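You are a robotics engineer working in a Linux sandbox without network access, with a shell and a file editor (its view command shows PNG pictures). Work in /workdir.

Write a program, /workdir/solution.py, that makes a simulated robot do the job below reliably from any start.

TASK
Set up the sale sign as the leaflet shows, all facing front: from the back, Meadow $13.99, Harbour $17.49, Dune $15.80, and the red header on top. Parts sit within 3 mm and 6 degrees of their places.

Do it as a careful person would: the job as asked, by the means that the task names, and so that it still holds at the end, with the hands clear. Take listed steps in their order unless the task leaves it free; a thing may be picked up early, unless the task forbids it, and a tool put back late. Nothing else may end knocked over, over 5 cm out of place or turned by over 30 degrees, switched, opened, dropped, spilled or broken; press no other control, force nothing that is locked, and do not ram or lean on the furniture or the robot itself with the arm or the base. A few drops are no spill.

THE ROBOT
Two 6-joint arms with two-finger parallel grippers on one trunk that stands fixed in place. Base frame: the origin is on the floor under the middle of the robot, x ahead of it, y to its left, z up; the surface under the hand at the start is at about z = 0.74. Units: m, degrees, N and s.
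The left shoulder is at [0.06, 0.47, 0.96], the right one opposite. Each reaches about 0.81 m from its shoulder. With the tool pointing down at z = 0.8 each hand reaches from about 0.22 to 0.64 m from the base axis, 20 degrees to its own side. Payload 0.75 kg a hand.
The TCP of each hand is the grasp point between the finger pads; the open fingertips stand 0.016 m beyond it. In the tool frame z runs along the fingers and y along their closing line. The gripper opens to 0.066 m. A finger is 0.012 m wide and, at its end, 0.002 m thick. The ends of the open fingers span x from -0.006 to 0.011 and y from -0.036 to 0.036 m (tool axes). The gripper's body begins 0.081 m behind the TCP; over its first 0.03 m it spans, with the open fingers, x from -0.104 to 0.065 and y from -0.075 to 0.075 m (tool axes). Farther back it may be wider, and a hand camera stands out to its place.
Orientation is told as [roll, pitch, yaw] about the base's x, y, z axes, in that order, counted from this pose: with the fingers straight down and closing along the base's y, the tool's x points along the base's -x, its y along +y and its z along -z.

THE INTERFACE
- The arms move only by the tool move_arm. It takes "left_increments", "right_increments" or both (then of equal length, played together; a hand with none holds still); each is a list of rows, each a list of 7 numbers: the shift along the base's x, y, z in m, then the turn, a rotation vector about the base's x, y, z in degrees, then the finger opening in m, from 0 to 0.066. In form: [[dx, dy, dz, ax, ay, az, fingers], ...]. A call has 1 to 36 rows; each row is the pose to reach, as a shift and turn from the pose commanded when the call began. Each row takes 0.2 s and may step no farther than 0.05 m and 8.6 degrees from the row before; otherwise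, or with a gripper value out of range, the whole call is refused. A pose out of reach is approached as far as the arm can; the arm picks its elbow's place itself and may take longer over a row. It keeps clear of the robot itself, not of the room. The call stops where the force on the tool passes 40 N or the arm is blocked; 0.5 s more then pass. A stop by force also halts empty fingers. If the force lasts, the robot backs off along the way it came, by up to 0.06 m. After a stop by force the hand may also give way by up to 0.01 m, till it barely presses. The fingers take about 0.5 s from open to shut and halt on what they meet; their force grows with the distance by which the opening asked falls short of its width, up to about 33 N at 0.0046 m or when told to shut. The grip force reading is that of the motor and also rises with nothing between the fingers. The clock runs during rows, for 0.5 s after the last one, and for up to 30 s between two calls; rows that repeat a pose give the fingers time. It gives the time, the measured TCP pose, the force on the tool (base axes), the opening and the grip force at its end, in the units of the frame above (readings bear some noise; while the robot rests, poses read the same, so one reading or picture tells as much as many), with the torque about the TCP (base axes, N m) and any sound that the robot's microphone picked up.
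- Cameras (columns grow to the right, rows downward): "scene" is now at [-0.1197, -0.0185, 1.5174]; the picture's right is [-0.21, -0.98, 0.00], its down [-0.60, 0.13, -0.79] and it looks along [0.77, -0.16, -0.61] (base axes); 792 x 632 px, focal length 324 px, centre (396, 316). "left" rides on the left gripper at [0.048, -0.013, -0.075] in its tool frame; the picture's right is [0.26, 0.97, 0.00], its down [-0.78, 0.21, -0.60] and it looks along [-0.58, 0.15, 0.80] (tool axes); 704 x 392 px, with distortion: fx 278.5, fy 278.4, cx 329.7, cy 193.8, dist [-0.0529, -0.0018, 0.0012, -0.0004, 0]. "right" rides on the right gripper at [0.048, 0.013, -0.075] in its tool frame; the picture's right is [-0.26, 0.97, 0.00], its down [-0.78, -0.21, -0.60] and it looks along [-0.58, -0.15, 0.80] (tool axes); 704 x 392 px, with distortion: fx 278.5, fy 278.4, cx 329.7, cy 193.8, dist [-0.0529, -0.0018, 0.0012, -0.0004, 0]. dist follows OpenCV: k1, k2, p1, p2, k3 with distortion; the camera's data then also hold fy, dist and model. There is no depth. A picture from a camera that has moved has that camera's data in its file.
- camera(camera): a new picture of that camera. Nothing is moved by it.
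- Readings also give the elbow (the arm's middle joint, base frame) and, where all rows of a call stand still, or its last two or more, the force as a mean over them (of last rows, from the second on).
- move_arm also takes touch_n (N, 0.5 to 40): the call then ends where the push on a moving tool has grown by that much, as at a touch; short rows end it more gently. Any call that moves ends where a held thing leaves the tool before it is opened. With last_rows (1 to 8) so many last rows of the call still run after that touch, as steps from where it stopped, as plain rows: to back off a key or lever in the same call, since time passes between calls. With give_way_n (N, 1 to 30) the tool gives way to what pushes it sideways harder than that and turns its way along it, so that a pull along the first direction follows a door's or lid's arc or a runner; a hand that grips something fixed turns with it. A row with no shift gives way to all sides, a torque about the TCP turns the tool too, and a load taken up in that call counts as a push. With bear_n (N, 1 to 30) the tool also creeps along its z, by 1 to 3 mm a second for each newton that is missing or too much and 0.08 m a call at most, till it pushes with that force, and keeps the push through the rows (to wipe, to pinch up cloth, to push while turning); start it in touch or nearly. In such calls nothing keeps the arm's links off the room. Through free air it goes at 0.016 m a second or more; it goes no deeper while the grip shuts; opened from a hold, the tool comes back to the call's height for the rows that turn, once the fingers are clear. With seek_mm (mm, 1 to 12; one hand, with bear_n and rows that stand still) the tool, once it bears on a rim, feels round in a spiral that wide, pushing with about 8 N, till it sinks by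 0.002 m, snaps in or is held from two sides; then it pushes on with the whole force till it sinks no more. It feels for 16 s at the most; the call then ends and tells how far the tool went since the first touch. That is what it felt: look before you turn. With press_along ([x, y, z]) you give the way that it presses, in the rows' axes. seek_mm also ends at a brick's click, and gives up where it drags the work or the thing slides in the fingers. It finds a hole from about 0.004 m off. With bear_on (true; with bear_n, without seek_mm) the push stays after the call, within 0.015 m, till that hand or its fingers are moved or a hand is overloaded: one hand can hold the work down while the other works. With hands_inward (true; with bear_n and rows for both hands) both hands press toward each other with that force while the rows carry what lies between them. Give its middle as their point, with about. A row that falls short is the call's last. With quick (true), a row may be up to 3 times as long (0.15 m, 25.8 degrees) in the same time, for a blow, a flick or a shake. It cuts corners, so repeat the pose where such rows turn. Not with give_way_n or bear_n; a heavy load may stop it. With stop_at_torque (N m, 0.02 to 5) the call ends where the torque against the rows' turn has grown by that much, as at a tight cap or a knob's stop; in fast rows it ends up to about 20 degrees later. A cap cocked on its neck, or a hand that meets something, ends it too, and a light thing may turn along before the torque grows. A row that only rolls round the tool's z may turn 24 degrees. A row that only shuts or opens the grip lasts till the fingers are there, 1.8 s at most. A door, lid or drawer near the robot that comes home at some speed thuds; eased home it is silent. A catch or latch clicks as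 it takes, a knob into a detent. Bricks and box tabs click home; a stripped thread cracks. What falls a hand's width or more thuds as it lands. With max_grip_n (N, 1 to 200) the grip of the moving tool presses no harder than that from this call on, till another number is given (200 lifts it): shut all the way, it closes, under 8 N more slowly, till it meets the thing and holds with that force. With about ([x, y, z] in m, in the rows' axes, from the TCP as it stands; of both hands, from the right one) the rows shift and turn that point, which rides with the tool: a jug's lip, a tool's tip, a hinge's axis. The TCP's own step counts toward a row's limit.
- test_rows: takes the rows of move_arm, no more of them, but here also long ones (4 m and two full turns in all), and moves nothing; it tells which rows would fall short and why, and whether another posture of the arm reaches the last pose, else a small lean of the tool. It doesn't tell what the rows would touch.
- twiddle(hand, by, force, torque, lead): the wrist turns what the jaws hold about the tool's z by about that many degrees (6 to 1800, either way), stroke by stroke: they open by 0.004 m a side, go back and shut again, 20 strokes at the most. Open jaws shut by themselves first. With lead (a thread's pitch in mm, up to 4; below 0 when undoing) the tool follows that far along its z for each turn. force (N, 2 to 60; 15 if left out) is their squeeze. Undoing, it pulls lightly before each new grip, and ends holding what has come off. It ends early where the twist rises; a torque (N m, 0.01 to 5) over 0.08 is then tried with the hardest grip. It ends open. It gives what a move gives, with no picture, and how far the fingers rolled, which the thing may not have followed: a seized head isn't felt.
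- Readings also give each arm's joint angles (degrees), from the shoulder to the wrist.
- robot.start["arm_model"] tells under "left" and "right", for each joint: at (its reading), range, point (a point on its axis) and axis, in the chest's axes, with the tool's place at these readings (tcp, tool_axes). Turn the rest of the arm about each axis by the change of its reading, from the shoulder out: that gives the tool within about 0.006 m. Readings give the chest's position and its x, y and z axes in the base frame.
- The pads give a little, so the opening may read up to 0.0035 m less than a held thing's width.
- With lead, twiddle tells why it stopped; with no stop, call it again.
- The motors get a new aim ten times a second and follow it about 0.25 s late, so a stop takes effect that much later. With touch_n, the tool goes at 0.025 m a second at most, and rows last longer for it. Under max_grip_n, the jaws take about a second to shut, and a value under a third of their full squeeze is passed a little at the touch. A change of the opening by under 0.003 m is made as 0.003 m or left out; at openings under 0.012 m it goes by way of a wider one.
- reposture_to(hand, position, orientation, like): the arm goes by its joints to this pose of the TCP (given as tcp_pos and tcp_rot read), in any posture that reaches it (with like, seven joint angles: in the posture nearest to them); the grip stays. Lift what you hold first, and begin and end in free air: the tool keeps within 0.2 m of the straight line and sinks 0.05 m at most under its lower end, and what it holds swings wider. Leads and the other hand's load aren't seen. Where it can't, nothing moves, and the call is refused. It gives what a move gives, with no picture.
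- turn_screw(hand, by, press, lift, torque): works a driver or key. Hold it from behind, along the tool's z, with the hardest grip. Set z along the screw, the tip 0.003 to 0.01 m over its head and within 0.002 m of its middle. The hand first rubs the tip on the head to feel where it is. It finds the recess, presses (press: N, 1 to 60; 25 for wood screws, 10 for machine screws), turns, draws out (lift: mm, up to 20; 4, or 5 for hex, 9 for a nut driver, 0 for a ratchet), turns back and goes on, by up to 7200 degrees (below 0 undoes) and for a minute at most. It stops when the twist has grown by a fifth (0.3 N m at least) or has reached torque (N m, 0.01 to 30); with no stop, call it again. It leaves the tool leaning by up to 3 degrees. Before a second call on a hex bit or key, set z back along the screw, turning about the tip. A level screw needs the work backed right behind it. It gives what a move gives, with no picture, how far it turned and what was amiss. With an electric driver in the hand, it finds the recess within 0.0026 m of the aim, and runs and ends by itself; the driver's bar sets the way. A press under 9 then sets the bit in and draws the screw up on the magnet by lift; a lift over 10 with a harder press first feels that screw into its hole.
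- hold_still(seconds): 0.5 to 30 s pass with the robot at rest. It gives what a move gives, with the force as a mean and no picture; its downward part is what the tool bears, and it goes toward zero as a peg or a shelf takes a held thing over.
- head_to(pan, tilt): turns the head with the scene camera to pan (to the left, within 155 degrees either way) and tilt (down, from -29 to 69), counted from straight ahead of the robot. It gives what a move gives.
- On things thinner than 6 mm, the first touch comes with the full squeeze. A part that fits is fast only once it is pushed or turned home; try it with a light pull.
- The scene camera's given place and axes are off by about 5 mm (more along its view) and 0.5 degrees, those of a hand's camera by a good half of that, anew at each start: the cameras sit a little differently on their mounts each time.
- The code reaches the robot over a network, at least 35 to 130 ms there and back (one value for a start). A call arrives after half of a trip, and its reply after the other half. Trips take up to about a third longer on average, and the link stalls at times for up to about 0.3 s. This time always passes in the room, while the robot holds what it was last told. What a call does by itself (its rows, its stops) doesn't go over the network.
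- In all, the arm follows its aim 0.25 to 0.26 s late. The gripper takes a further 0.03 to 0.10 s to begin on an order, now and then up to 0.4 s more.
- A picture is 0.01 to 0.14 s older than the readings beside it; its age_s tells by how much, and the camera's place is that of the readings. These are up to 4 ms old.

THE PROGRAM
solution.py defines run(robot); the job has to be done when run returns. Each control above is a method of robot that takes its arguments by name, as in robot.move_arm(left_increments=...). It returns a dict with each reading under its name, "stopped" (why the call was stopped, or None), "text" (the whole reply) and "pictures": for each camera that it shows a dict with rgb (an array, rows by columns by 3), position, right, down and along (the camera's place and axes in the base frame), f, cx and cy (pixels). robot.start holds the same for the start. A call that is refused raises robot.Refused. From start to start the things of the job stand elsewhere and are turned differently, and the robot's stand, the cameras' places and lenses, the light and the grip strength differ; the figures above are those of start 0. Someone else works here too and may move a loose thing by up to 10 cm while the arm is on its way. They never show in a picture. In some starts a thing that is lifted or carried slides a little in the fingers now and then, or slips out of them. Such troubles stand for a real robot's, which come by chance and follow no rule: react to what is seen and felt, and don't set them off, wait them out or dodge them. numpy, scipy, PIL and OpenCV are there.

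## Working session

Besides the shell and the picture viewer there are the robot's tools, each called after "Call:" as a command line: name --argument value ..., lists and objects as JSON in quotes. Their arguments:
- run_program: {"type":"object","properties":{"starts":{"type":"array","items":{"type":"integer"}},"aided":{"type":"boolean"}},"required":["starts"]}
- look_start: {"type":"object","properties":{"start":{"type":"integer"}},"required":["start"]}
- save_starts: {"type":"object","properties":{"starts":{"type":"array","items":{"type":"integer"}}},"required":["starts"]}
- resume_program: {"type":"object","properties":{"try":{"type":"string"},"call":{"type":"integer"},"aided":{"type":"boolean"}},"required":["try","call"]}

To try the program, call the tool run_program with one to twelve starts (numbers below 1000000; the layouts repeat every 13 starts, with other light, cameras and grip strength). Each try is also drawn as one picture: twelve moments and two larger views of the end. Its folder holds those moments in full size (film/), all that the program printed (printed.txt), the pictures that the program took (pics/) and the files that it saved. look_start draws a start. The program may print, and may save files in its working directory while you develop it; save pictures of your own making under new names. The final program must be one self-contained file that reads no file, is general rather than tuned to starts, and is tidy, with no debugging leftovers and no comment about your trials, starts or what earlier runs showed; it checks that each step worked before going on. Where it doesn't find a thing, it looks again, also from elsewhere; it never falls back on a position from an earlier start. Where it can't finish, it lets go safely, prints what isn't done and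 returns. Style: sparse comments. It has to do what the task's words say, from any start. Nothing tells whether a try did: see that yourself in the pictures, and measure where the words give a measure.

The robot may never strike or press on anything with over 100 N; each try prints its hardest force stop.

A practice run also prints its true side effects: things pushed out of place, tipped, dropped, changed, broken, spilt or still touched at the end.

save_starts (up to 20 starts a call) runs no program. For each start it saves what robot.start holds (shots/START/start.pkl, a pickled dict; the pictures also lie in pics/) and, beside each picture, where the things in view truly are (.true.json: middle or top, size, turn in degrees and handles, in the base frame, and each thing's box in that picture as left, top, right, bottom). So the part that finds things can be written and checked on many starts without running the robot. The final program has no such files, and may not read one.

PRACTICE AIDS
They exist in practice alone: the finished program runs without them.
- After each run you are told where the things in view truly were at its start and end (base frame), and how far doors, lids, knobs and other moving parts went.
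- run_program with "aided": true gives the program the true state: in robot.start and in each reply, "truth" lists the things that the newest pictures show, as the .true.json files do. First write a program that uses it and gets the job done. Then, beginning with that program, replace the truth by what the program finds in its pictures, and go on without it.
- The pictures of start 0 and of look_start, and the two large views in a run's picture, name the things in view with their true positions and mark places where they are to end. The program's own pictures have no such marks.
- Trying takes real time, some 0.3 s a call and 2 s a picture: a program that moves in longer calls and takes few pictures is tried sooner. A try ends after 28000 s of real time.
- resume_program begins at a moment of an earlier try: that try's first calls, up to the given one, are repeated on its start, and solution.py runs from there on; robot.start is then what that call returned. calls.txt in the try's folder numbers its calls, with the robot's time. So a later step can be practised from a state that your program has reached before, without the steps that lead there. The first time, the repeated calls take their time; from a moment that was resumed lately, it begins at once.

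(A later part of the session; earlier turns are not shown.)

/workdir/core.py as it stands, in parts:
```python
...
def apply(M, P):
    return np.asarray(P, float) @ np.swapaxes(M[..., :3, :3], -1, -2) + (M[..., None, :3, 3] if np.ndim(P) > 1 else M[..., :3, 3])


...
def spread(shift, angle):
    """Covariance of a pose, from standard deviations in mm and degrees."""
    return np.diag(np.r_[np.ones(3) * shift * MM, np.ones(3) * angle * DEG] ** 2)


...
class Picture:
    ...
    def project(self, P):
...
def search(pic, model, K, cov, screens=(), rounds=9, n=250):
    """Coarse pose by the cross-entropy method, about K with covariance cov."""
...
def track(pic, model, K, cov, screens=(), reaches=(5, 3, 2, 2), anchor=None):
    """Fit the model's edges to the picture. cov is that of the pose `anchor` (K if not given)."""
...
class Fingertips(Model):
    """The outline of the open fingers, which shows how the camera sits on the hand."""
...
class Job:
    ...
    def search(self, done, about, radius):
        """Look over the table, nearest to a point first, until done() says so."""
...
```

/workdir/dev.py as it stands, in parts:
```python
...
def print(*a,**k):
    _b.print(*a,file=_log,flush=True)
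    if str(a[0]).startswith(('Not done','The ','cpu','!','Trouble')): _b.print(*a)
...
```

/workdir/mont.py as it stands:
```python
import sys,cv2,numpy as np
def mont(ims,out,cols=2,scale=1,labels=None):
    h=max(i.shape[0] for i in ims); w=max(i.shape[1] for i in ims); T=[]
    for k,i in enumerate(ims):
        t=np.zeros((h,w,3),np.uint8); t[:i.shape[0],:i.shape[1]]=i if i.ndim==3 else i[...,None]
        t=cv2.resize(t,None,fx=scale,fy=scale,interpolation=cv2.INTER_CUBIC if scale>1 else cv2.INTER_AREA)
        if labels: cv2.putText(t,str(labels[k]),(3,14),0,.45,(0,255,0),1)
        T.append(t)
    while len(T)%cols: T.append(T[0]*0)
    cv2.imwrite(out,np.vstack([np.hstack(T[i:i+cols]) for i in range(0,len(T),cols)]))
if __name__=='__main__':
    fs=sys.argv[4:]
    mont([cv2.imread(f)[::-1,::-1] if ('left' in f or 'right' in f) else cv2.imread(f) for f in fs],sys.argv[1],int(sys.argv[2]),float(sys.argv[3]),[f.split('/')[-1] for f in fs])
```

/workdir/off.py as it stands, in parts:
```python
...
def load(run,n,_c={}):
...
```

```bash
cd /workdir; cat src/f_arm.py; cat src/h_plan.py
```

```text
# ---------------------------------------------------------------- an arm

OPEN = 0.066
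PAD = np.array([4.9, 0, 13]) * MM
LIMITS = np.array([[-85, -95, -69, -165, 12, -165], [85, 69, 70, 165, 120, 165]]) * DEG
REACH, TRUNK_ROOM = 0.602, 0.135
MIDDLE_POSTURE = np.array([0, 0.6, -0.2, 0, 1, 0])


class Mishap(Exception):
    """A move was stopped, or a thing is not where it should be."""


def box_points(low, high, step=16):
    axes = [np.linspace(a, b, int(np.ceil((b - a) / step)) + 1) for a, b in zip(low, high)]
    P = grid(*axes)
    return P[((P == low) | (P == high)).any(1)] * MM


# The hand without its fingers, in the tool frame: rail, camera, second camera, wrist.
BODY = np.concatenate([box_points((-30, -75, -115), (30, 75, -81)), box_points((38, -21, -90), (65, 21, -69)),
                       box_points((-112, -22, -150), (-30, 22, -94)), box_points((-35, -30, -230), (35, 30, -110), 24)])
FINGER = np.concatenate([BLADE[:4] + t * (BLADE[4:] - BLADE[:4]) for t in (0, 0.1, 0.2, 0.35, 0.5, 0.75)] + [ROOT])


def tool_pose(p, tilt=0, yaw=0):
    """The tool's pose with its pads at p, pointing down, then tilted away from the robot and turned."""
    return pose(p, rot(2, yaw) @ rot(1, -np.asarray(tilt)) @ DOWN) @ pose(-PAD)


def corrected(hand, q, errors):
    """The tool's true pose at these readings. errors: the joints' offsets and gains, and a shift of the tool."""
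    return forward(hand, q + errors[..., :6] + errors[..., 6:12] * (q - MIDDLE_POSTURE)) @ pose(errors[..., 12:])


def squared(in_tool):
    """How a part sits in the hand once the closing fingers have aligned it."""
    axes = np.r_[in_tool[:3, :3].T, -in_tool[:3, :3].T]
    R = Rotation.align_vectors([LEFT], [axes[axes[:, 1].argmax()]])[0].as_matrix()
    M = pose(PAD, R) @ pose(-PAD) @ in_tool
    return shifted(M, -M[1, 3] * LEFT)


class Arm:
    def __init__(self, robot, hand):
        self.robot, self.hand = robot, hand
        self.side = 1 if hand == "left" else -1
        self.errors = np.zeros(15)
        self.held = None
        self.note(robot.start)
        self.opening = OPEN
        self.aim = self.resting_aim()
        self.nominal_mount = self.mount = inv(forward(hand, self.q)) @ Picture(robot.start["pictures"][hand]).told

    def note(self, reply):
        angles = Rotation.from_euler("xyz", reply[self.hand + "_tcp_rot"], degrees=True)
        self.q = joints(self.hand, pose(reply[self.hand + "_tcp_pos"], angles.as_matrix() @ DOWN))
        self.gap = reply[self.hand + "_finger_gap"]

    @property
    def pose(self):
        return corrected(self.hand, self.q, self.errors)

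    def resting_aim(self):
        return forward(self.hand, self.q - np.mean(dead_band(self.q), 0))

    def readings_for(self, T):
        q = joints(self.hand, T @ pose(-self.errors[12:]))
        return (q - self.errors[:6] + self.errors[6:12] * MIDDLE_POSTURE) / (1 + self.errors[6:12])

    def send(self, aims, **options):
        """Play absolute aims as rows."""
        for i in range(0, len(aims), 36):
            part = np.array(aims[i:i + 36])
            turns = Rotation.from_matrix(part[:, :3, :3] @ self.aim[:3, :3].T).as_rotvec(degrees=True)
            rows = np.c_[part[:, :3, 3] - self.aim[:3, 3], turns, np.full(len(part), self.opening)]
            try:
                reply = self.robot.move_arm(**{self.hand + "_increments": rows.tolist()}, **options)
            except self.robot.Refused as refusal:
                raise Mishap(f"a move of the {self.hand} arm was refused: {refusal}")
            self.note(reply)
            self.aim = part[-1]
            if reply["stopped"]:
                self.aim = self.resting_aim()
                self.restate_aim()
                raise Mishap(reply["stopped"])

    def follow(self, path):
        """Move through true poses, leading each joint by what its friction and load will hold it back."""
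        q, aims = self.q, [self.aim]
        lag = q - joints(self.hand, self.aim)
        for i, goal in enumerate(self.readings_for(np.array(path))):
            goal = np.clip(goal, *(LIMITS + np.array([[-4, -4, -4, -4, -4, -4], [4, 0.8, 4, 4, 4, 4]]) * DEG))
            forwards, backwards = dead_band(goal)
            if i == 0 and len(path) < 3:
                forwards, backwards = np.minimum(forwards, lag), np.maximum(backwards, lag)
            change = (np.where(goal > q, forwards, backwards) - lag) * np.minimum(np.abs(goal - q) / (0.12 * DEG), 1)
            if abs(change[1]) > 0.8 * DEG:
                aims += list(between(aims[-1], forward(self.hand, q - lag - 0.85 * change), 0.048, 8.4 * DEG))
            q, lag = goal, lag + change
            aims += list(between(aims[-1], forward(self.hand, q - lag), 0.048, 8.4 * DEG))
        self.send(aims[1:] + aims[-1:])

    def line(self, *poses, step=0.012):
        self.follow(np.concatenate([between(A, B, step, 4 * DEG) for A, B in zip((self.pose,) + poses, poses)]))

    def miss(self, T):
        return norm(apply(self.pose, PAD) - apply(T, PAD))

    def settle(self, T, tolerance):
        for _ in range(2):
            if self.miss(T) > tolerance or angle_between(self.pose, T) > DEG:
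                self.line(T)

    def relax(self):
        """Stop pressing on what the tool touches."""
        lag = np.clip(self.q - joints(self.hand, self.aim), *dead_band(self.q))
        self.send(list(between(self.aim, forward(self.hand, self.q - lag), 0.02)))

    def set_opening(self, opening, **options):
        self.opening = float(np.clip(opening, 0, OPEN))
        self.send([self.aim], **options)

    def grip(self, thing):
        self.set_opening(0, max_grip_n=200)
        thing.place(self, squared(inv(self.pose) @ thing.pose))
        self.held, thing.handled = thing, True

    def release(self, opening):
        self.held.place(self, self.held.in_tool)
        self.held = None
        self.set_opening(opening)

    def restate_aim(self):
        """Tell the robot an absolute aim where the arm is, so that errors of the increments don't add up."""
        aim = self.resting_aim()
        angles = Rotation.from_matrix(aim[:3, :3] @ DOWN).as_euler("xyz", degrees=True)
        try:
            self.note(self.robot.reposture_to(hand=self.hand, position=aim[:3, 3].tolist(), orientation=angles.tolist()))
            self.aim = aim
        except self.robot.Refused:
            pass

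    def picture(self):
        pic = Picture(self.robot.camera(camera=self.hand)["pictures"][self.hand])
        pic.cam = self.pose @ self.mount
        for hull in fingers(BLADE, self.gap) + fingers(ROOT, self.gap):
            pic.hide(apply(inv(self.mount), hull))
        return pic

    def find_mount(self):
        """Fit the camera's place on the hand to the outline of the open fingers."""
        pic = Picture(self.robot.camera(camera=self.hand)["pictures"][self.hand])
        K = inv(self.nominal_mount)
        fit = track(pic, Fingertips(self.gap), K, moved_cov(spread(2, 0.1), K), reaches=(12, 8, 5, 3, 2, 2))
        if fit.support > 0.6:
            self.mount = inv(fit.K)
        return fit.support > 0.6


# ---------------------------------------------------------------- planning

ROWS = [(2, "meadow", "1399"), (1, "harbour", "1749"), (0, "dune", "1580")]
RELAY_COST = 1.2
UNSEEN_PARTS = pose((0.5, 0, TABLE_Z)), np.array([1, 1, 0.026])
FACES = Rotation.create_group("O").as_matrix()
SPOTS = grid(np.arange(0.27, 0.56, 0.035), np.arange(-0.42, 0.5, 0.035), [TABLE_Z])


class Seat:
    """A part's place on the stand. A lean is a pair of angles: to the front, and to the side of the arm."""

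    def __init__(self, name, x, y, top):
        self.name, self.half, self.resurveyed = name, MODELS[name].half, False
        self.pose = pose((x, y, top - self.depth + self.half[2]))

    def corner(self, side):
        return self.half * [-1, side, -1]

    def entry(self, side, lean, back, across, height):
        """The leaning part with its lowest corner so many mm from its place, and above the rim."""
        corner = self.corner(side)
        R = rot(0, -side * lean[1]) @ rot(1, -lean[0])
        return self.pose @ pose(corner + np.array([back, -side * across, height]) * MM + self.depth * UP, R) @ pose(-corner)

    def offset(self, M, side):
        """Back, across and height in mm, as for entry(), of that bottom corner of a part at M."""
        x, y, z = apply(inv(self.pose) @ M, self.corner(side)) - self.corner(side)
        return np.array([x, -side * y, z - self.depth]) / MM


class Pocket(Seat):
    depth = deepest = POCKET_DEPTH
    leans = np.array([[0, 0], [0, 4], [3, 7], [4, 11], [5, 15], [6, 18]]) * DEG

    def __init__(self, name, row, column):
        super().__init__(name, STEP_X[row] + POCKET_X, POCKET_Y[column], STEP_Z[row])
        self.row, self.label = row, f"{name} in the {('front', 'middle', 'back')[row]} row"
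        self.entering = np.array([12, 12 if name in DIGITS else 5]) * DEG
        self.lean_costs = self.leans.sum(1) / (11 * DEG if name in DIGITS else 7 * DEG)

    def stroke(self, entering, lean):
        back, across = 8 * np.tan(lean) - [1.5, 2]
        return [(entering, 3.5, 3.5, -4.5), (entering, -1, min(across, -1), -5.5), (lean, back, across, -10)]

    def entered(self, M, side, tries):
        offset = self.offset(M, side)
        return offset[2] < -2 and norm(offset[:2]) < 4.5

    def nearest(self, M):
        return self.pose


class Slot(Seat):
    label, depth, deepest = "the header", SLOT_DEPTH, 4 * MM
    entering, leans = np.array([8, 2.2]) * DEG, grid(range(8, 20), [0]) * DEG
    lean_costs = (leans[:, 0] - 10 * DEG) / (3 * DEG)

    def __init__(self):
        super().__init__("header", SLOT_X, 0, STEP_Z[3])

    def stroke(self, entering, lean):
        return [(entering, 3.5, 3.5, -3), (entering, -1.5, 3.5, -4.5), (entering, -1, -5.5, -4.5), (lean, -1, -4, -5.5)]

    def entered(self, M, side, tries):
        """Whether the header is over the slot. After a few tries, an end that is still on the rim is left for later."""
        (back, across, height), far = self.offset(M, side), self.offset(M, -side)
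        return height < 1.5 and -2.8 < back < 1 and abs(far[0]) < 3.2 and abs(across + 1.1) < (2.1 if tries < 2 else 6)

    def nearest(self, M):
        """The pose nearest to M within the slot's play."""
        pivot = (self.depth / 2 - self.half[2]) * UP
        return self.pose @ pose(pivot, rot(1, np.clip(np.arcsin(M[0, 2]), -4.5 * DEG, 4.5 * DEG))) @ pose(-pivot)


def room(points, boxes):
    """The least distance of each set of points from the table and the boxes, at most 3 cm."""
    sets = points.reshape(-1, *points.shape[-2:])
    least = np.minimum(sets[..., 2].min(1) - TABLE_Z, 0.03)
    index = np.repeat(np.arange(len(sets)), sets.shape[1])
    P = sets.reshape(-1, 3)
    low = P[:, 2] < TABLE_Z + 0.14
    groups = (P, index), (P[low], index[low])
    for M, half in boxes:
        extent = np.abs(M[:3, :3]) @ half + 0.03
        Q, which = groups[int(M[2, 3] + extent[2] < TABLE_Z + 0.14)]
        near = (np.abs(Q[:, 0] - M[0, 3]) < extent[0]) & (np.abs(Q[:, 1] - M[1, 3]) < extent[1])
        np.minimum.at(least, which[near], (np.abs((Q[near] - M[:3, 3]) @ M[:3, :3]) - half).max(1))
    return least.reshape(points.shape[:-2])


def strain(arm, T):
    """How ill a tool pose suits an arm; infinite where it can't take it."""
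    q, reach = arm.readings_for(T), wrist_reach(arm.hand, T)
    cost = (0.4 * (np.maximum(reach - 0.55, 0) / 0.05) ** 2 + (np.maximum(q[..., 1] - 61 * DEG, 0) / (8 * DEG)) ** 2
            + 0.06 * (q[..., 3] ** 2 + q[..., 5] ** 2) + 2 * np.maximum(30 * DEG - q[..., 4], 0))
    able = (((q > LIMITS[0]) & (q < LIMITS[1])).all(-1) & (reach < REACH) & (wrist_radius(arm.hand, T) > 0.23)
            & (wrist(arm.hand, T)[..., 0] > TRUNK_ROOM) & (arm.side * T[..., 1, 3] > -0.24))
    return np.where(able, cost, np.inf)


def crowding(T, opening, boxes, finger_room=1.5 * MM):
    """A cost for how near the hand comes to other things at the poses T[..., k]; infinite where it would touch."""
    tips = room(apply(T, np.concatenate(fingers(FINGER, opening))), boxes).min(-1) - finger_room
    body = room(apply(T, BODY), boxes).min(-1) - 5 * MM
    cost = np.maximum(1 - tips / (4 * MM), 0) ** 2 + np.maximum(1 - body / (14 * MM), 0) ** 2
    return np.where((tips > 0) & (body > 0), cost, np.inf)


def resting(M):
    """The turn from a part's frame to the one of its 24 frames that is most nearly upright."""
    return pose(R=FACES[np.argmax((M[:3, :3] @ FACES)[:, 2, 2] + 1e-6 * np.trace(FACES, axis1=1, axis2=2))])


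def levelled(M):
    """A measured pose without its tilt, if that is small enough to be noise."""
    face = resting(M)
    return pose(M[:3, 3], rot(2, yaw_of(M @ face))) @ inv(face) if tilt_of(M @ face) < 3.5 * DEG else M


def hovering(T, share=1.0):
    return shifted(T @ pose((0, 0, -0.045 * share)), 0.02 * share * UP)


def opening_for(width):
    return np.minimum(width + 14 * MM, OPEN)


class Grips:
    """Ways to hold a part that lies on a given face: the tool in its frame when taking it, and once it is squared."""

    def __init__(self, half, face=np.eye(4), askew=False):
        rows, thin = [], half.min() < 0.01
        skews = np.array([0] if not askew else np.r_[-36:0:4, 4:37:4] if thin else [-20, -10, 10, 20]) * DEG
        for quarter in range(4):
            frame = face @ turn(2, quarter * np.pi / 2)
            hx, hy, hz = np.abs(frame[:3, :3].T @ half)
            alongs = [0, -4] if hx < 0.02 else [0, -18, 18] if hx < 0.03 else [0, -45, 45, -86, 86]
            tilt, depth, along, skew = grid(np.arange(-60, 61, 6) * DEG, np.array([23] if thin else [7, 10, 13]) * MM,
                                            np.array(alongs) * MM, skews).T
            pads = np.c_[along - 3 * MM * np.sin(tilt), 0 * along, hz - depth]
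            held = frame @ tool_pose(pads, tilt)
            taken = held @ pose(PAD, rot(0, skew)) @ pose(-PAD) if thin else frame @ tool_pose(pads, tilt, skew)
            width = 2 * hy * np.cos(skew) + (0.01 + 0.04 * np.abs(np.sin(skew)) if thin else 0.01 * np.abs(np.sin(skew)))
            cost = 0.6 * tilt ** 2 + 0.3 * np.maximum(-tilt, 0) + 40 * (depth.max() - depth) + (2 if thin else 15) * np.abs(along)
            free = (np.abs(apply(held, BODY)) - half).max(2).min(1) > 6 * MM
            if thin:
                free &= (along <= 0) & (tilt < 31 * DEG)
            rows.append([column[free & (hy < 0.03)] for column in (taken, held, width, cost, 5 * np.abs(skew))])
        self.taken, self.held, self.widths, self.costs, self.skew_costs = map(np.concatenate, zip(*rows))


def stage_costs(arm, T, openings, boxes, alive=True, finger_room=1.5 * MM):
    """Strain and crowding for each grip's poses T[grip, k]."""
    costs = np.where(alive, strain(arm, T).max(1), np.inf)
    for opening in np.unique(openings):
        chosen = np.isfinite(costs) & (openings == opening)
        if chosen.any():
            costs[chosen] += crowding(T[chosen], opening, boxes, finger_room)
    return costs


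class Planner:
    def __init__(self, world):
        self.world = world

    def table_costs(self, arm, thing, T, widths):
        """The cost of taking the part with the tool at each pose."""
        stages = np.stack([T, hovering(T, 0.3), hovering(T, 0.6), hovering(T), shifted(T, 0.04 * UP)], 1)
        return stage_costs(arm, stages, opening_for(widths), self.world.boxes(thing))

    def seat_costs(self, arm, thing, seat, grips):
        """The cost of seating the part with each grip, and the lean with which it is then let go."""
        boxes = [(M, half - 3 * MM * (half.max() < 0.03)) for M, half in self.world.boxes(thing)]
        openings = 2 * (np.abs(grips[:, :3, 1]) @ seat.half).round(3) + 3 * MM
        least, leans = np.full(len(grips), np.inf), np.zeros((len(grips), 2))
        for lean, cost in zip(seat.leans, seat.lean_costs):
            entering = np.maximum(lean, seat.entering)
            stages = np.array([seat.entry(arm.side, entering, 4, 4, 22), seat.entry(arm.side, entering, 3, 3, -3),
                               seat.entry(arm.side, lean, 0, 0, -seat.deepest / MM)])
            cost = cost + stage_costs(arm, self.world.stand @ stages @ grips[:, None], openings, boxes, least > cost + 0.3, 0.5 * MM)
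            leans[cost < least] = lean
            least = np.minimum(least, cost)
        return least, leans

    def free_poses(self, thing, face=np.eye(4)):
        """Poses on the table with room around them, for the part lying on that face."""
        half = np.abs(face[:3, :3].T @ thing.model.half)
        poses = np.concatenate([pose(SPOTS + half[2] * UP, rot(2, yaw * DEG)) for yaw in range(-180, 180, 20)])
        outline = apply(poses, box_points(-half * [1, 1, 0] / MM, half * [1, 1, 0] / MM, 30) + (0.025 - half[2]) * UP)
        free = (room(outline, self.world.boxes(thing)) > 0.024) & (outline[..., 0] > 0.25).all(1) & (np.abs(outline[..., 1]) < 0.46).all(1)
        return poses[free] @ inv(face)

    def places(self, thing, seat):
        """Free poses for the part, each with the cost of getting it from there to its seat, if it has one."""
        if seat is None:
            poses = self.free_poses(thing, resting(thing.pose))
            return poses, np.zeros(len(poses))
        poses, boxes = self.free_poses(thing), self.world.boxes(thing)
        grips, onward = Grips(thing.model.half), np.full(len(poses), np.inf)
        for arm in self.world.arms:
            costs = self.seat_costs(arm, thing, seat, grips.held)[0] + 2 * grips.costs
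            for i in np.argsort(costs)[:8]:
                if np.isfinite(costs[i]):
                    T = poses @ grips.held[i]
                    total = costs[i] + strain(arm, np.stack([T, hovering(T)], 1)).max(1)
                    better = total < np.minimum(onward, total.min() + 0.8)
                    if better.any():
                        total[better] += crowding(T[better, None], opening_for(grips.widths[i]), boxes)
                        onward = np.where(better, np.minimum(onward, total), onward)
        return poses[np.isfinite(onward)], onward[np.isfinite(onward)]

    def best_place(self, arm, thing, grip, width, places):
        poses, onward = places
        T = poses @ grip
        costs = onward + strain(arm, np.stack([T, hovering(T)], 1)).max(1) + 0.3 * norm(poses[:, :3, 3] - thing.pose[:3, 3], axis=1)
        order = np.argsort(costs)[:25]
        order = order[np.isfinite(costs[order])]
        if not len(order):
            return np.inf, None
        costs = costs[order] + crowding(np.stack([T[order], hovering(T[order], 0.4)], 1), opening_for(width), self.world.boxes(thing))
        return costs.min(), poses[order[costs.argmin()]]

    def choose(self, thing, seat, places):
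        """The best way to take a part: its cost, the arm, the grip, its width, and whether it goes straight to the seat."""
        M, plans = levelled(thing.pose), [(np.inf, None, None, None, False)]
        for askew in (False, True):
            grips = Grips(thing.model.half, resting(M), askew)
            for arm in self.world.arms:
                taking = grips.costs + grips.skew_costs + self.table_costs(arm, thing, M @ grips.taken, grips.widths)
                able = np.flatnonzero(np.isfinite(taking))
                if seat and len(able):
                    costs = (taking + grips.costs)[able] + self.seat_costs(arm, thing, seat, grips.held[able])[0]
                    i = able[costs.argmin()]
                    plans.append((costs.min(), arm, grips.taken[i], grips.widths[i], True))
                for i in able[np.argsort(taking[able])[:10]]:
                    cost = taking[i] + RELAY_COST + self.best_place(arm, thing, grips.held[i], grips.widths[i], places)[0]
                    plans.append((cost, arm, grips.taken[i], grips.widths[i], False))
            best = min(plans, key=lambda plan: plan[0])
            if best[0] < places[1].min(initial=np.inf) + 3:
                break
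        return best

    def route(self, arm, goal):
        """Tool poses from where the arm is to the goal, by way of points high enough to clear everything."""
        points = np.concatenate([BODY, *fingers(FINGER, max(arm.gap, arm.opening))])
        if arm.held:
            half = arm.held.model.half / MM
            points = np.r_[points, apply(arm.held.in_tool, box_points(-half, half, 13))]
        boxes, ends = self.world.boxes(arm.held) + [UNSEEN_PARTS], np.array([arm.pose, goal])
        inwards = unit((SHOULDER[arm.hand] - ends[:, :3, 3]) * [1, 1, 0])
        at_ends = np.minimum(room(apply(ends, points), boxes) - 2 * MM, 18 * MM)
        best, least = None, np.inf
        for floor, back in grid((0, 0.1, 0.125, 0.155, 0.19, 0.24), (0, 0.04, 0.1)):
            vias = shifted(ends, back * inwards + np.maximum(TABLE_Z + floor - ends[:, 2, 3], 0)[:, None] * UP)
            vias = shifted(vias, inwards * np.maximum(wrist_reach(arm.hand, vias) - REACH, 0)[:, None])
            vias = shifted(vias, -inwards * np.maximum(0.235 - wrist_radius(arm.hand, vias), 0)[:, None])
            vias = shifted(vias, -FRONT * np.maximum(TRUNK_ROOM - wrist(arm.hand, vias)[:, :1], 0))
            path = joint_path(arm.hand, np.array([ends[0], *vias, ends[1]]))
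            away = norm(path[:, None, :3, 3] - ends[:, :3, 3], axis=2)
            wanted = np.minimum((at_ends + 0.3 * away).min(1), 18 * MM)
            cost = 100 * np.maximum(wanted - room(apply(path, points), boxes), 0).max() + 0.1 * (floor + back)
            if cost < least:
                best, least = path, cost
            if cost <= 0.1 * (floor + back):
                break
        return best

    def view_of(self, pics, thing):
        """The arm and the tool pose from which a part is seen best from the front."""
        best, p = (np.inf, None, None), thing.pose[:3, 3]
        outline = apply(thing.pose, thing.model.corners() * np.array([1, 0.7, 0.4])[:, None, None]).reshape(-1, 3)
        for arm in self.world.arms:
            back, height, tilt, yaw = grid(np.arange(0, 0.21, 0.025), [0.06, 0.09, 0.12], np.arange(6, 55, 12) * DEG, np.arange(-30, 31, 15) * DEG).T
            yaw = yaw + np.arctan2(*(p - SHOULDER[arm.hand])[1::-1]) / 2
            T = tool_pose(p - back[:, None] * rot(2, yaw)[..., 0] + height[:, None] * UP, tilt, yaw)
            local = apply(inv(T @ arm.mount), outline)
            share = sample(pics[arm].inner(), pics[arm].project(local)).mean(1)
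            costs = strain(arm, T) + 6 * norm(local.mean(1), axis=1) + 5 * (1 - share) + 1 - np.cos(yaw)
            for i in np.argsort(costs)[:20]:
                cost = costs[i] + crowding(T[i, None], OPEN, self.world.boxes(), 0.02)
                best = min(best, (cost, arm, T[i]), key=lambda view: view[0])
        return best[1:]

    def next_view(self, pics, interest):
        """The arm and the tool pose from which most of the cells of interest can be seen."""
        best = (0, None, None)
        for arm in self.world.arms:
            pads = grid(np.arange(0.28, 0.68, 0.055), np.arange(-0.62, 0.65, 0.06), [TABLE_Z + RNG.uniform(0.12, 0.15)])
            azimuth = np.arctan2(pads[:, 1] - SHOULDER[arm.hand][1], pads[:, 0] - SHOULDER[arm.hand][0])
            T = np.concatenate([tool_pose(pads, tilt * DEG, azimuth * share) for tilt in (0, 18) for share in (0.2, 0.8)])
            T = T[strain(arm, T) < 0.6]
            gains = in_view(pics[arm], T @ arm.mount, CELLS) @ interest / (1 + norm(T[:, :3, 3] - arm.pose[:3, 3], axis=1))
            for i in np.argsort(-gains)[:40]:
                if gains[i] > best[0] and crowding(T[i, None], OPEN, self.world.boxes(), 0.02) < 0.01:
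                    best = (gains[i], arm, T[i])
        return best[1:]


def joint_path(hand, poses):
    """Tool poses along straight lines in joint space, slow at the ends of each."""
    path, q = [], joints(hand, poses)
    for a, b in zip(q, q[1:]):
        probe = forward(hand, np.linspace(a, b, 9))
        steps = max(norm(np.diff(probe[:, :3, 3], axis=0), axis=1).max() / 0.04, angle_between(probe[:-1], probe[1:]).max() / (7 * DEG))
        if steps > 0.005:
            t = np.linspace(0, 1, int(np.ceil(8 * steps * 1.25)) + 2)[1:, None]
            path.append(forward(hand, a + (b - a) * (t - 0.04 * np.sin(2 * np.pi * t))))
    return np.concatenate(path + [poses[-1:]])
```

```bash
cd /workdir; cat dev.py full.py off.py t_g.py t_h3.py show.py
```

```text
import pickle, time as _time, builtins as _b
_log=open('log.txt','w')
def print(*a,**k):
    _b.print(*a,file=_log,flush=True)
    if str(a[0]).startswith(('Not done','The ','cpu','!','Trouble')): _b.print(*a)
np.set_printoptions(precision=1,suppress=True,linewidth=220)
U=np.r_[[1e3]*3,[1/DEG]*3]; DEV=dict(n=0,calls=0,moves=[],pics=[],verbose=False)
def _wrap(cls,name,after):
    old=getattr(cls,name)
    def new(self,*a,**k):
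        r=old(self,*a,**k); after(self,r,*a,**k); return r
    setattr(cls,name,new)
def _draw(pic,model,K,im,col):
    eye=inv(K)[:3,3]; P,facing=model.edges_from(eye); uv=pic.project(apply(K,P))
    for u in uv[~model.hidden(model.edge,eye)&(sample(pic.free,uv)>.9 if col!=(255,0,255) else (uv>0).all(1)&(uv<[703,391]).all(1))&(facing>.1)]: im[int(u[1]+.5),int(u[0]+.5)]=col
def _looked(w,pic,arm,around=True):
    im=(255*(np.clip(pic.rgb[...,::-1],0,255)/255)**.75).astype('u1').copy(); txt=''
    if pic.stand: _draw(pic,STAND,pic.stand.K,im,(0,255,0)); txt+=' S%.2f/%d'%(pic.stand.support,pic.stand.count)
    if pic.held:
        _draw(pic,pic.held.model,pic.held.fit.K,im,(255,0,255)); T=inv(arm.held.in_tool)@pose(PAD); y=T[:3,1]; a=np.arctan2(-y[0],y[1]); r=np.arcsin(y[2]); R=rot(0,-r)@rot(2,-a)@T[:3,:3]
        txt+=' H%s %.2f/%.2f G%s y%.1f r%.1f t%.1f gap%.1f'%(arm.held.name[:3],pic.held.likeness,pic.held.fit.support,T[:3,3]*1e3,a/DEG,r/DEG,np.arctan2(R[0,2],-R[2,2])/DEG,arm.gap*1e3)
    for t in pic.things:
        if t is not arm.held: _draw(pic,t.model,inv(arm.mount)@t.in_tool,im,(0,0,255))
    txt+=' ['+' '.join(t.name[:3] for t in pic.things)+']'
    for t in pic.things:
        if t.name=='header' and t is not arm.held: txt+=' lean%.1f pitch%.1f z%.0f'%(np.arcsin(t.pose[2,0])/DEG,np.arcsin(t.pose[2,1])/DEG,t.pose[2,3]*1e3)
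    seat=DEV.get('seat')
    if seat is not None:
        for t in ([arm.held] if arm.held else pic.things):
            o=untwist(inv(w.stand@seat.pose)@t.pose)*U
            if norm(o[:3])<(55 if arm.held else 30) and t.name==seat.name: txt+=' off%s'%o
    cv2.imwrite('L%03d.jpg'%DEV['n'],im[::-1,::-1]); print('L%d c%d %s%s'%(DEV['n'],DEV['calls'],arm.hand[0],txt)); DEV['n']+=1
    DEV['pics'].append(dict(hand=arm.hand,q=arm.q,gap=arm.gap,errors=arm.errors.copy(),mount=arm.mount,call=DEV['calls'],stand=w.stand,held=arm.held and (arm.held.name,arm.held.in_tool),things=[(t.name,t.pose) for t in w.things]))
_wrap(World,'look',_looked)
_wrap(World,'see_lean',lambda w,r,*a:print('   lean',r[0][:2]/DEG,r[1]))
_follow=Arm.follow
def _f(self,path):
    q0,a0=self.q,self.aim; r=_follow(self,path); e=(apply(self.pose,PAD)-apply(path[-1],PAD))*1e3
    DEV['moves'].append((self.hand,q0,a0,self.readings_for(np.array(path)),self.aim,self.q,self.held and self.held.name))
    if DEV['verbose']: print('    mv %s n%d to %s err %s %.1fdeg q %s'%(self.hand[0],len(path),(path[-1][:3,3]*1e3).round().astype(int),e,angle_between(self.pose,path[-1])/DEG,(self.q/DEG).round().astype(int)))
    return r
Arm.follow=_f
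def _say(name):
    old=getattr(Job,name)
    def new(self,*a,**k):
        if name=='advance':
            if DEV.get('seat') is not a[0]: print('=====',a[0].label,'c%d'%DEV['calls'])
            DEV['seat']=a[0]
        else: print('  --',name,'c%d'%DEV['calls'])
        return old(self,*a,**k)
    setattr(Job,name,new)
for _n in('advance','reach','set_down','insert','straighten','view','drop_in','inspect','balance'):
    if hasattr(Job,_n): _say(_n)
class Counted:
    def __init__(s,r):
        s._r=r; s.start=dict(r.start); s.Refused=r.Refused
        if not all(h in s.start.get('pictures',{}) for h in('left','right')):
            s.start=dict(r.hold_still(seconds=.5)); s.start['pictures']={h:r.camera(camera=h)['pictures'][h] for h in('left','right')}
    def __getattr__(s,n):
        f=getattr(s._r,n)
        def g(**k):
            DEV['calls']+=1; r=f(**k)
            if 'short' in r.get('text','') or 'ound' in r.get('text',''): print('    TEXT',[l for l in r['text'].split('\n') if 'short' in l or 'ound' in l])
            return r
        return g
def dump(job):
    pickle.dump({k:DEV[k] for k in('moves','pics')},open('dev.pkl','wb'))
    for a in job.arms: print(a.hand,'off',a.errors[:6]/DEG,'gain',a.errors[6:12]/DEG,'shift',a.errors[12:]*1e3)
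    if job.world.calibration: print('stand',job.world.calibration.x[30:]*[1e3,1e3,1/DEG])
    print(' '.join('%s(%d,%d,%d,%d)'%(t.name[:3],*(t.pose[:3,3]*1e3),yaw_of(t.pose)/DEG) for t in job.world.things))
_run=run
def run(robot):
    old=Job.__init__
    def init(self,r): old(self,r); DEV['job']=self
    Job.__init__=init; t0=_time.process_time()
    try: _run(Counted(robot))
    finally: dump(DEV['job']); print('cpu %.0f'%(_time.process_time()-t0))
from core import *
import pickle,json,glob,time
from mont import mont
np.set_printoptions(precision=2,suppress=True,linewidth=200); U=np.r_[[1e3]*3,[1/DEG]*3]
def load(run,n,_c={}):
    if run not in _c:
        _c[run]=D=pickle.load(open(f'runs/{run}/dev.pkl','rb')); fs=sorted((f[:-4] for f in glob.glob(f'runs/{run}/pics/*.png')),key=lambda f:int(f.split('/')[-1].split('_')[0]))
        cams=[int(l.split()[0]) for l in open(f'runs/{run}/calls.txt') if 'camera' in l]; by=dict(zip(cams[::-1],fs[::-1])); last=[c for c in cams if 'scene' not in by.get(c,'scene')][-1]
        D['files']=[by[p['call']+last-D['pics'][-1]['call']] for p in D['pics']]
    r=_c[run]['pics'][n]; f=_c[run]['files'][n]; assert r['hand'] in f; d=json.load(open(f+'.json')); d['rgb']=cv2.imread(f+'.png')[...,::-1]
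    pic=Picture(d); pic.r=r; pic.cam=corrected(r['hand'],r['q'],r['errors'])@r['mount']; pic.raw=d['rgb']
    for hull in fingers(BLADE,r['gap'])+fingers(ROOT,r['gap']): pic.hide(apply(inv(r['mount']),hull))
    return pic
def count(run): return len(pickle.load(open(f'runs/{run}/dev.pkl','rb'))['pics'])
def face(pic,K,half,which,res=.125,pad=2):
    hx,hy,hz=half/MM
    if which=='top': a,b=np.meshgrid(np.arange(hy+pad,-hy-pad-.01,-res),np.arange(hx+pad,-hx-pad-.01,-res)); P=np.dstack([b,a,a*0+hz])
    else: a,b=np.meshgrid(np.arange(hy+pad,-hy-pad-.01,-res),np.arange(hz+pad,-hz-pad-.01,-res)); P=np.dstack([a*0-hx,a,b])
    return sample(pic.rgb,pic.project(apply(K,P.reshape(-1,3)*MM))).reshape(P.shape)
def only(m,keep):
    import copy
    o=copy.copy(m); o.edges_from=lambda eye:(lambda P,k:(P,k&keep))(*m.edges_from(eye)); return o
import re,glob,numpy as np
R={}
for f in glob.glob('runs/019_*/log.txt')+glob.glob('runs/024_*/log.txt'):
    for l in open(f):
        m=re.search(r' H(\w+) (\S+)/(\S+) G\[(.*?)\] y(\S+) r(\S+) t(\S+)',l)
        if m and float(m[2])>.5:
            G=[float(x) for x in m[4].split()]; y=float(m[5]); k='cube' if m[1].isdigit() else 'hea' if m[1]=='hea' else 'block'
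            lat=G[0] if 45<abs(y)<135 else G[1]; R.setdefault(k,[]).append((abs(lat),abs((y+45)%90-45),abs(float(m[6])),float(m[2]),float(m[3]),f[5:16],l.split()[0]))
np.set_printoptions(precision=2,suppress=True)
for k,r in R.items():
    a=np.array([x[:5] for x in r]); print(k,len(a),'p50',np.percentile(a,50,0),'p99',np.percentile(a[:,:3],99,0),'p1',np.percentile(a[:,3:],1,0))
    print('   ',[x for x in r if x[0]>1.5 or max(x[1:3])>4][:7])
from off import *
m=MODELS['header']
def hp(r): return [M for n,M in r['things'] if n=='header'][0]
ims=[]
for run,n,ref in (('024_start50',145,144),('024_start50',146,144),('024_start40',159,158),('024_start40',160,158),('019_start30',136,135),('019_start30',137,135),('019_start33',141,140),('024_start42',0,0)):
    if not n: n=[k for k in range(count(run)) if load.__defaults__[0].setdefault('x',0)==0 and (pickle.load(open(f'runs/{run}/dev.pkl','rb'))['pics'][k]['held'] or [0])[0]=='header'][0]-1 if 0 else None
    if n is None: continue
    pic=load(run,n); P=load.__defaults__[0][run]['pics']; M0=hp(P[ref]); Mw=hp(P[n])
    M0=pose((*M0[:2,3],.775 if '024' in run else .781),rot(2,yaw_of(M0)))
    out=''
    for M,reach in ((M0,(10,7,5,3,2,2)),(Mw,(2,2))):
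        s=Sighting(pic,m,track(pic,m,inv(pic.cam)@M,spread(np.array([3,3,2]),np.array([.8,.8,1.2])),(),reach)); g=open_groups(m,inv(s.fit.K)[:3,3],())
        out+=' | %.2f %.2f n%d %s %s'%(s.likeness,s.fit.support,s.fit.count,np.array([likeness(pic,[x],s.fit.K,0) for x in g]),(untwist(inv(M0)@s.pose)*U).round(1))
    print(run,n,out)
    ims.append(np.hstack([pic.raw[::-1,::-1,::-1][120:,290:450],cv2.cvtColor((pic.feature('header')*255).astype('u1')[::-1,::-1][120:,290:450],cv2.COLOR_GRAY2BGR)]))
mont(ims[:6],'v/a.png',3,1.3)
import sys,cv2
from mont import mont
d=sys.argv[1]; crop=sys.argv[2]; fs=sys.argv[3:]
ims=[cv2.imread(f'{d}/L{int(n):03d}.jpg') for n in fs]
if crop=='c': mont([i[110:350,230:570] for i in ims],'v/a.png',2 if len(ims)<5 else 3,2 if len(ims)<5 else 1.4,fs)
else: mont(ims,'v/a.png',2,1,fs)
```

```bash
cd /workdir; cat > t_m.py <<'E'
from off import *
import re
for run in sorted(glob.glob('runs/024_*')):
    D=pickle.load(open(run+'/dev.pkl','rb')); out=run[9:]
    lat={'l':[],'r':[]}
    for l in open(run+'/log.txt'):
        m=re.search(r'c\d+ (\w) .* H(\w+) (\S+)/(\S+) G\[(.*?)\] y(\S+) r(\S+) t(\S+)',l) or re.search(r'c\d+ (\w) H(\w+) (\S+)/(\S+) G\[(.*?)\] y(\S+) r(\S+) t(\S+)',l)
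        if m and float(m[3])>.5:
            G=[float(x) for x in m[5].split()]; y=float(m[6]); lat[m[1]].append(G[0]*np.sign(y) if 45<abs(y)<135 else G[1]*np.sign(90-abs(y)))
    fs=sorted(glob.glob(run+'/pics/*.png'),key=lambda f:int(f.split('/')[-1].split('_')[0]))
    for hand in('left','right'):
        f=[x for x in fs if hand in x][0][:-4]; d=json.load(open(f+'.json')); d['rgb']=cv2.imread(f+'.png')[...,::-1]; pic=Picture(d)
        mount=[p['mount'] for p in D['pics'] if p['hand']==hand][0]
        K=inv(mount); fit=track(pic,Fingertips(.066),K,spread(.01,.01),reaches=(2,2))
        out+=' | %s %s sup %.2f lat %.1f (%d)'%(hand[0],mount[:3,3]*1e3,fit.support,np.median(lat[hand[0]] or [0]),len(lat[hand[0]]))
    print(out)
E
python3 t_m.py; grep -n " H" runs/024_start42/log.txt | cut -c1-150 | head -8
```

```text
start40 | l [ 49.    -9.67 -72.55] sup 0.90 lat 0.0 (14) | r [ 49.57  11.43 -74.77] sup 0.84 lat 0.1 (71)
start41 | l [ 44.82 -11.91 -70.62] sup 0.82 lat 0.1 (60) | r [ 50.74  12.67 -78.69] sup 0.94 lat 0.0 (9)
start42 | l [ 48.01 -13.36 -75.33] sup 0.85 lat -0.1 (16) | r [ 48.95  12.87 -70.07] sup 0.73 lat 2.8 (66)
start43 | l [ 49.12 -11.29 -73.02] sup 0.97 lat 0.0 (14) | r [ 47.25  11.62 -77.57] sup 0.82 lat 0.1 (66)
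start44 | l [ 50.26 -11.24 -70.88] sup 0.61 lat 2.4 (14) | r [ 49.35  12.91 -76.66] sup 0.84 lat 0.1 (73)
start45 | l [ 43.55 -10.19 -72.77] sup 0.68 lat -0.2 (13) | r [ 52.33  13.92 -77.2 ] sup 0.77 lat 0.1 (64)
start46 | l [ 47.15 -13.9  -73.82] sup 0.94 lat 0.0 (16) | r [ 49.1   11.11 -74.27] sup 0.92 lat 0.1 (64)
start47 | l [ 48.35 -11.39 -73.74] sup 0.94 lat 0.0 (18) | r [ 44.75  10.88 -70.22] sup 0.87 lat 0.1 (64)
start48 | l [ 48.86 -11.29 -75.05] sup 0.81 lat -0.1 (18) | r [ 49.11  15.27 -73.89] sup 0.87 lat 0.1 (64)
start49 | l [ 49.29 -16.35 -70.3 ] sup 0.53 lat -1.6 (16) | r [ 49.39  12.61 -70.31] sup 0.81 lat 0.1 (65)
start50 | l [ 48.86 -13.27 -71.12] sup 0.92 lat 0.0 (16) | r [ 49.2   13.42 -74.84] sup 0.94 lat 0.1 (75)
start51 | l [ 51.33 -12.34 -76.94] sup 0.85 lat -0.2 (16) | r [ 47.67  12.86 -74.84] sup 0.08 lat -0.1 (64)
21:L18 c73 r S0.84/205 Hmea 0.86/0.92 G[-0.4  2.8  3.5] y0.7 r0.5 t35.2 gap55.0 [hea] lean0.7 pitch-0.4 z780
23:L19 c75 r S0.91/361 Hmea 0.80/0.91 G[-0.2  2.8  3.4] y0.9 r0.5 t35.7 gap55.0 [] off[  1.2  -4.4  39.1  17.5 -11.8  -2.4]
24:L20 c77 r S0.80/284 Hmea 0.75/0.93 G[-0.4  2.8  3.5] y1.0 r0.6 t35.7 gap55.0 [] off[  0.2  -4.7  22.3  17.6 -11.3  -2.3]
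25:L21 c80 r Hmea 0.74/0.96 G[-0.2  2.8  3.5] y1.0 r0.4 t35.3 gap55.0 [] off[-1.4 -3.7  9.2 18.7 -6.7 -1. ]
31:L24 c92 r S0.89/560 H1 0.92/0.86 G[-4.9  2.9  4. ] y0.5 r1.2 t35.5 gap25.1 [1 2 9]
33:L25 c94 r S0.86/573 H1 0.91/0.83 G[-4.7  2.8  3.9] y0.4 r0.5 t35.7 gap25.1 [] off[ -1.7  -0.5  35.1  12.9 -11.6  -0.8]
34:L26 c96 r S0.78/517 H1 0.90/0.79 G[-4.9  2.9  4. ] y0.1 r0.4 t35.5 gap25.1 [] off[  0.5  -0.6  18.8  12.  -12.2  -1. ]
35:L27 c99 r S0.76/462 H1 0.91/0.91 G[-2.9  2.6  3.3] y1.1 r1.1 t36.0 gap25.1 [] off[-2.1 -0.2  0.1 -0.4  0.3 -0.9]
```

```bash
cd /workdir; cat > t_m2.py <<'E'
from off import *
ims=[];names=[]
for run,hand in (('024_start42','right'),('024_start44','left'),('024_start49','left'),('024_start51','right'),('024_start45','left'),('024_start50','right')):
    D=pickle.load(open(f'runs/{run}/dev.pkl','rb'))
    fs=sorted(glob.glob(f'runs/{run}/pics/*.png'),key=lambda f:int(f.split('/')[-1].split('_')[0]))
    print([x.split('/')[-1] for x in fs[:7]])
    f=[x for x in fs if hand in x][0][:-4]; d=json.load(open(f+'.json')); d['rgb']=cv2.imread(f+'.png')[...,::-1]; pic=Picture(d)
    mount=[p['mount'] for p in D['pics'] if p['hand']==hand][0]
    im=d['rgb'][...,::-1].copy()
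    for u in pic.project(apply(inv(mount),Fingertips(.066).edge)): cv2.circle(im,(int(u[0]+.5),int(u[1]+.5)),1,(0,0,255),-1)
    ims.append(im[::-1,::-1]); names.append(run+hand)
mont(ims,'v/a.png',2,1,names)
E
python3 t_m2.py; cat mont.py
```

```text
['000_scene.png', '000_left.png', '000_right.png', '004_left.png', '005_left.png', '008_right.png', '009_right.png']
['000_scene.png', '000_left.png', '000_right.png', '003_left.png', '004_left.png', '008_right.png', '009_right.png']
['000_scene.png', '000_left.png', '000_right.png', '004_left.png', '005_left.png', '009_right.png', '010_right.png']
['000_scene.png', '000_left.png', '000_right.png', '004_left.png', '005_left.png', '008_right.png', '010_right.png']
['000_scene.png', '000_left.png', '000_right.png', '004_left.png', '005_left.png', '008_right.png', '009_right.png']
['000_scene.png', '000_left.png', '000_right.png', '003_left.png', '005_left.png', '009_right.png', '010_right.png']
import sys,cv2,numpy as np
def mont(ims,out,cols=2,scale=1,labels=None):
    h=max(i.shape[0] for i in ims); w=max(i.shape[1] for i in ims); T=[]
    for k,i in enumerate(ims):
        t=np.zeros((h,w,3),np.uint8); t[:i.shape[0],:i.shape[1]]=i if i.ndim==3 else i[...,None]
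        t=cv2.resize(t,None,fx=scale,fy=scale,interpolation=cv2.INTER_CUBIC if scale>1 else cv2.INTER_AREA)
        if labels: cv2.putText(t,str(labels[k]),(3,14),0,.45,(0,255,0),1)
        T.append(t)
    while len(T)%cols: T.append(T[0]*0)
    cv2.imwrite(out,np.vstack([np.hstack(T[i:i+cols]) for i in range(0,len(T),cols)]))
if __name__=='__main__':
    fs=sys.argv[4:]
    mont([cv2.imread(f)[::-1,::-1] if ('left' in f or 'right' in f) else cv2.imread(f) for f in fs],sys.argv[1],int(sys.argv[2]),float(sys.argv[3]),[f.split('/')[-1] for f in fs])
```

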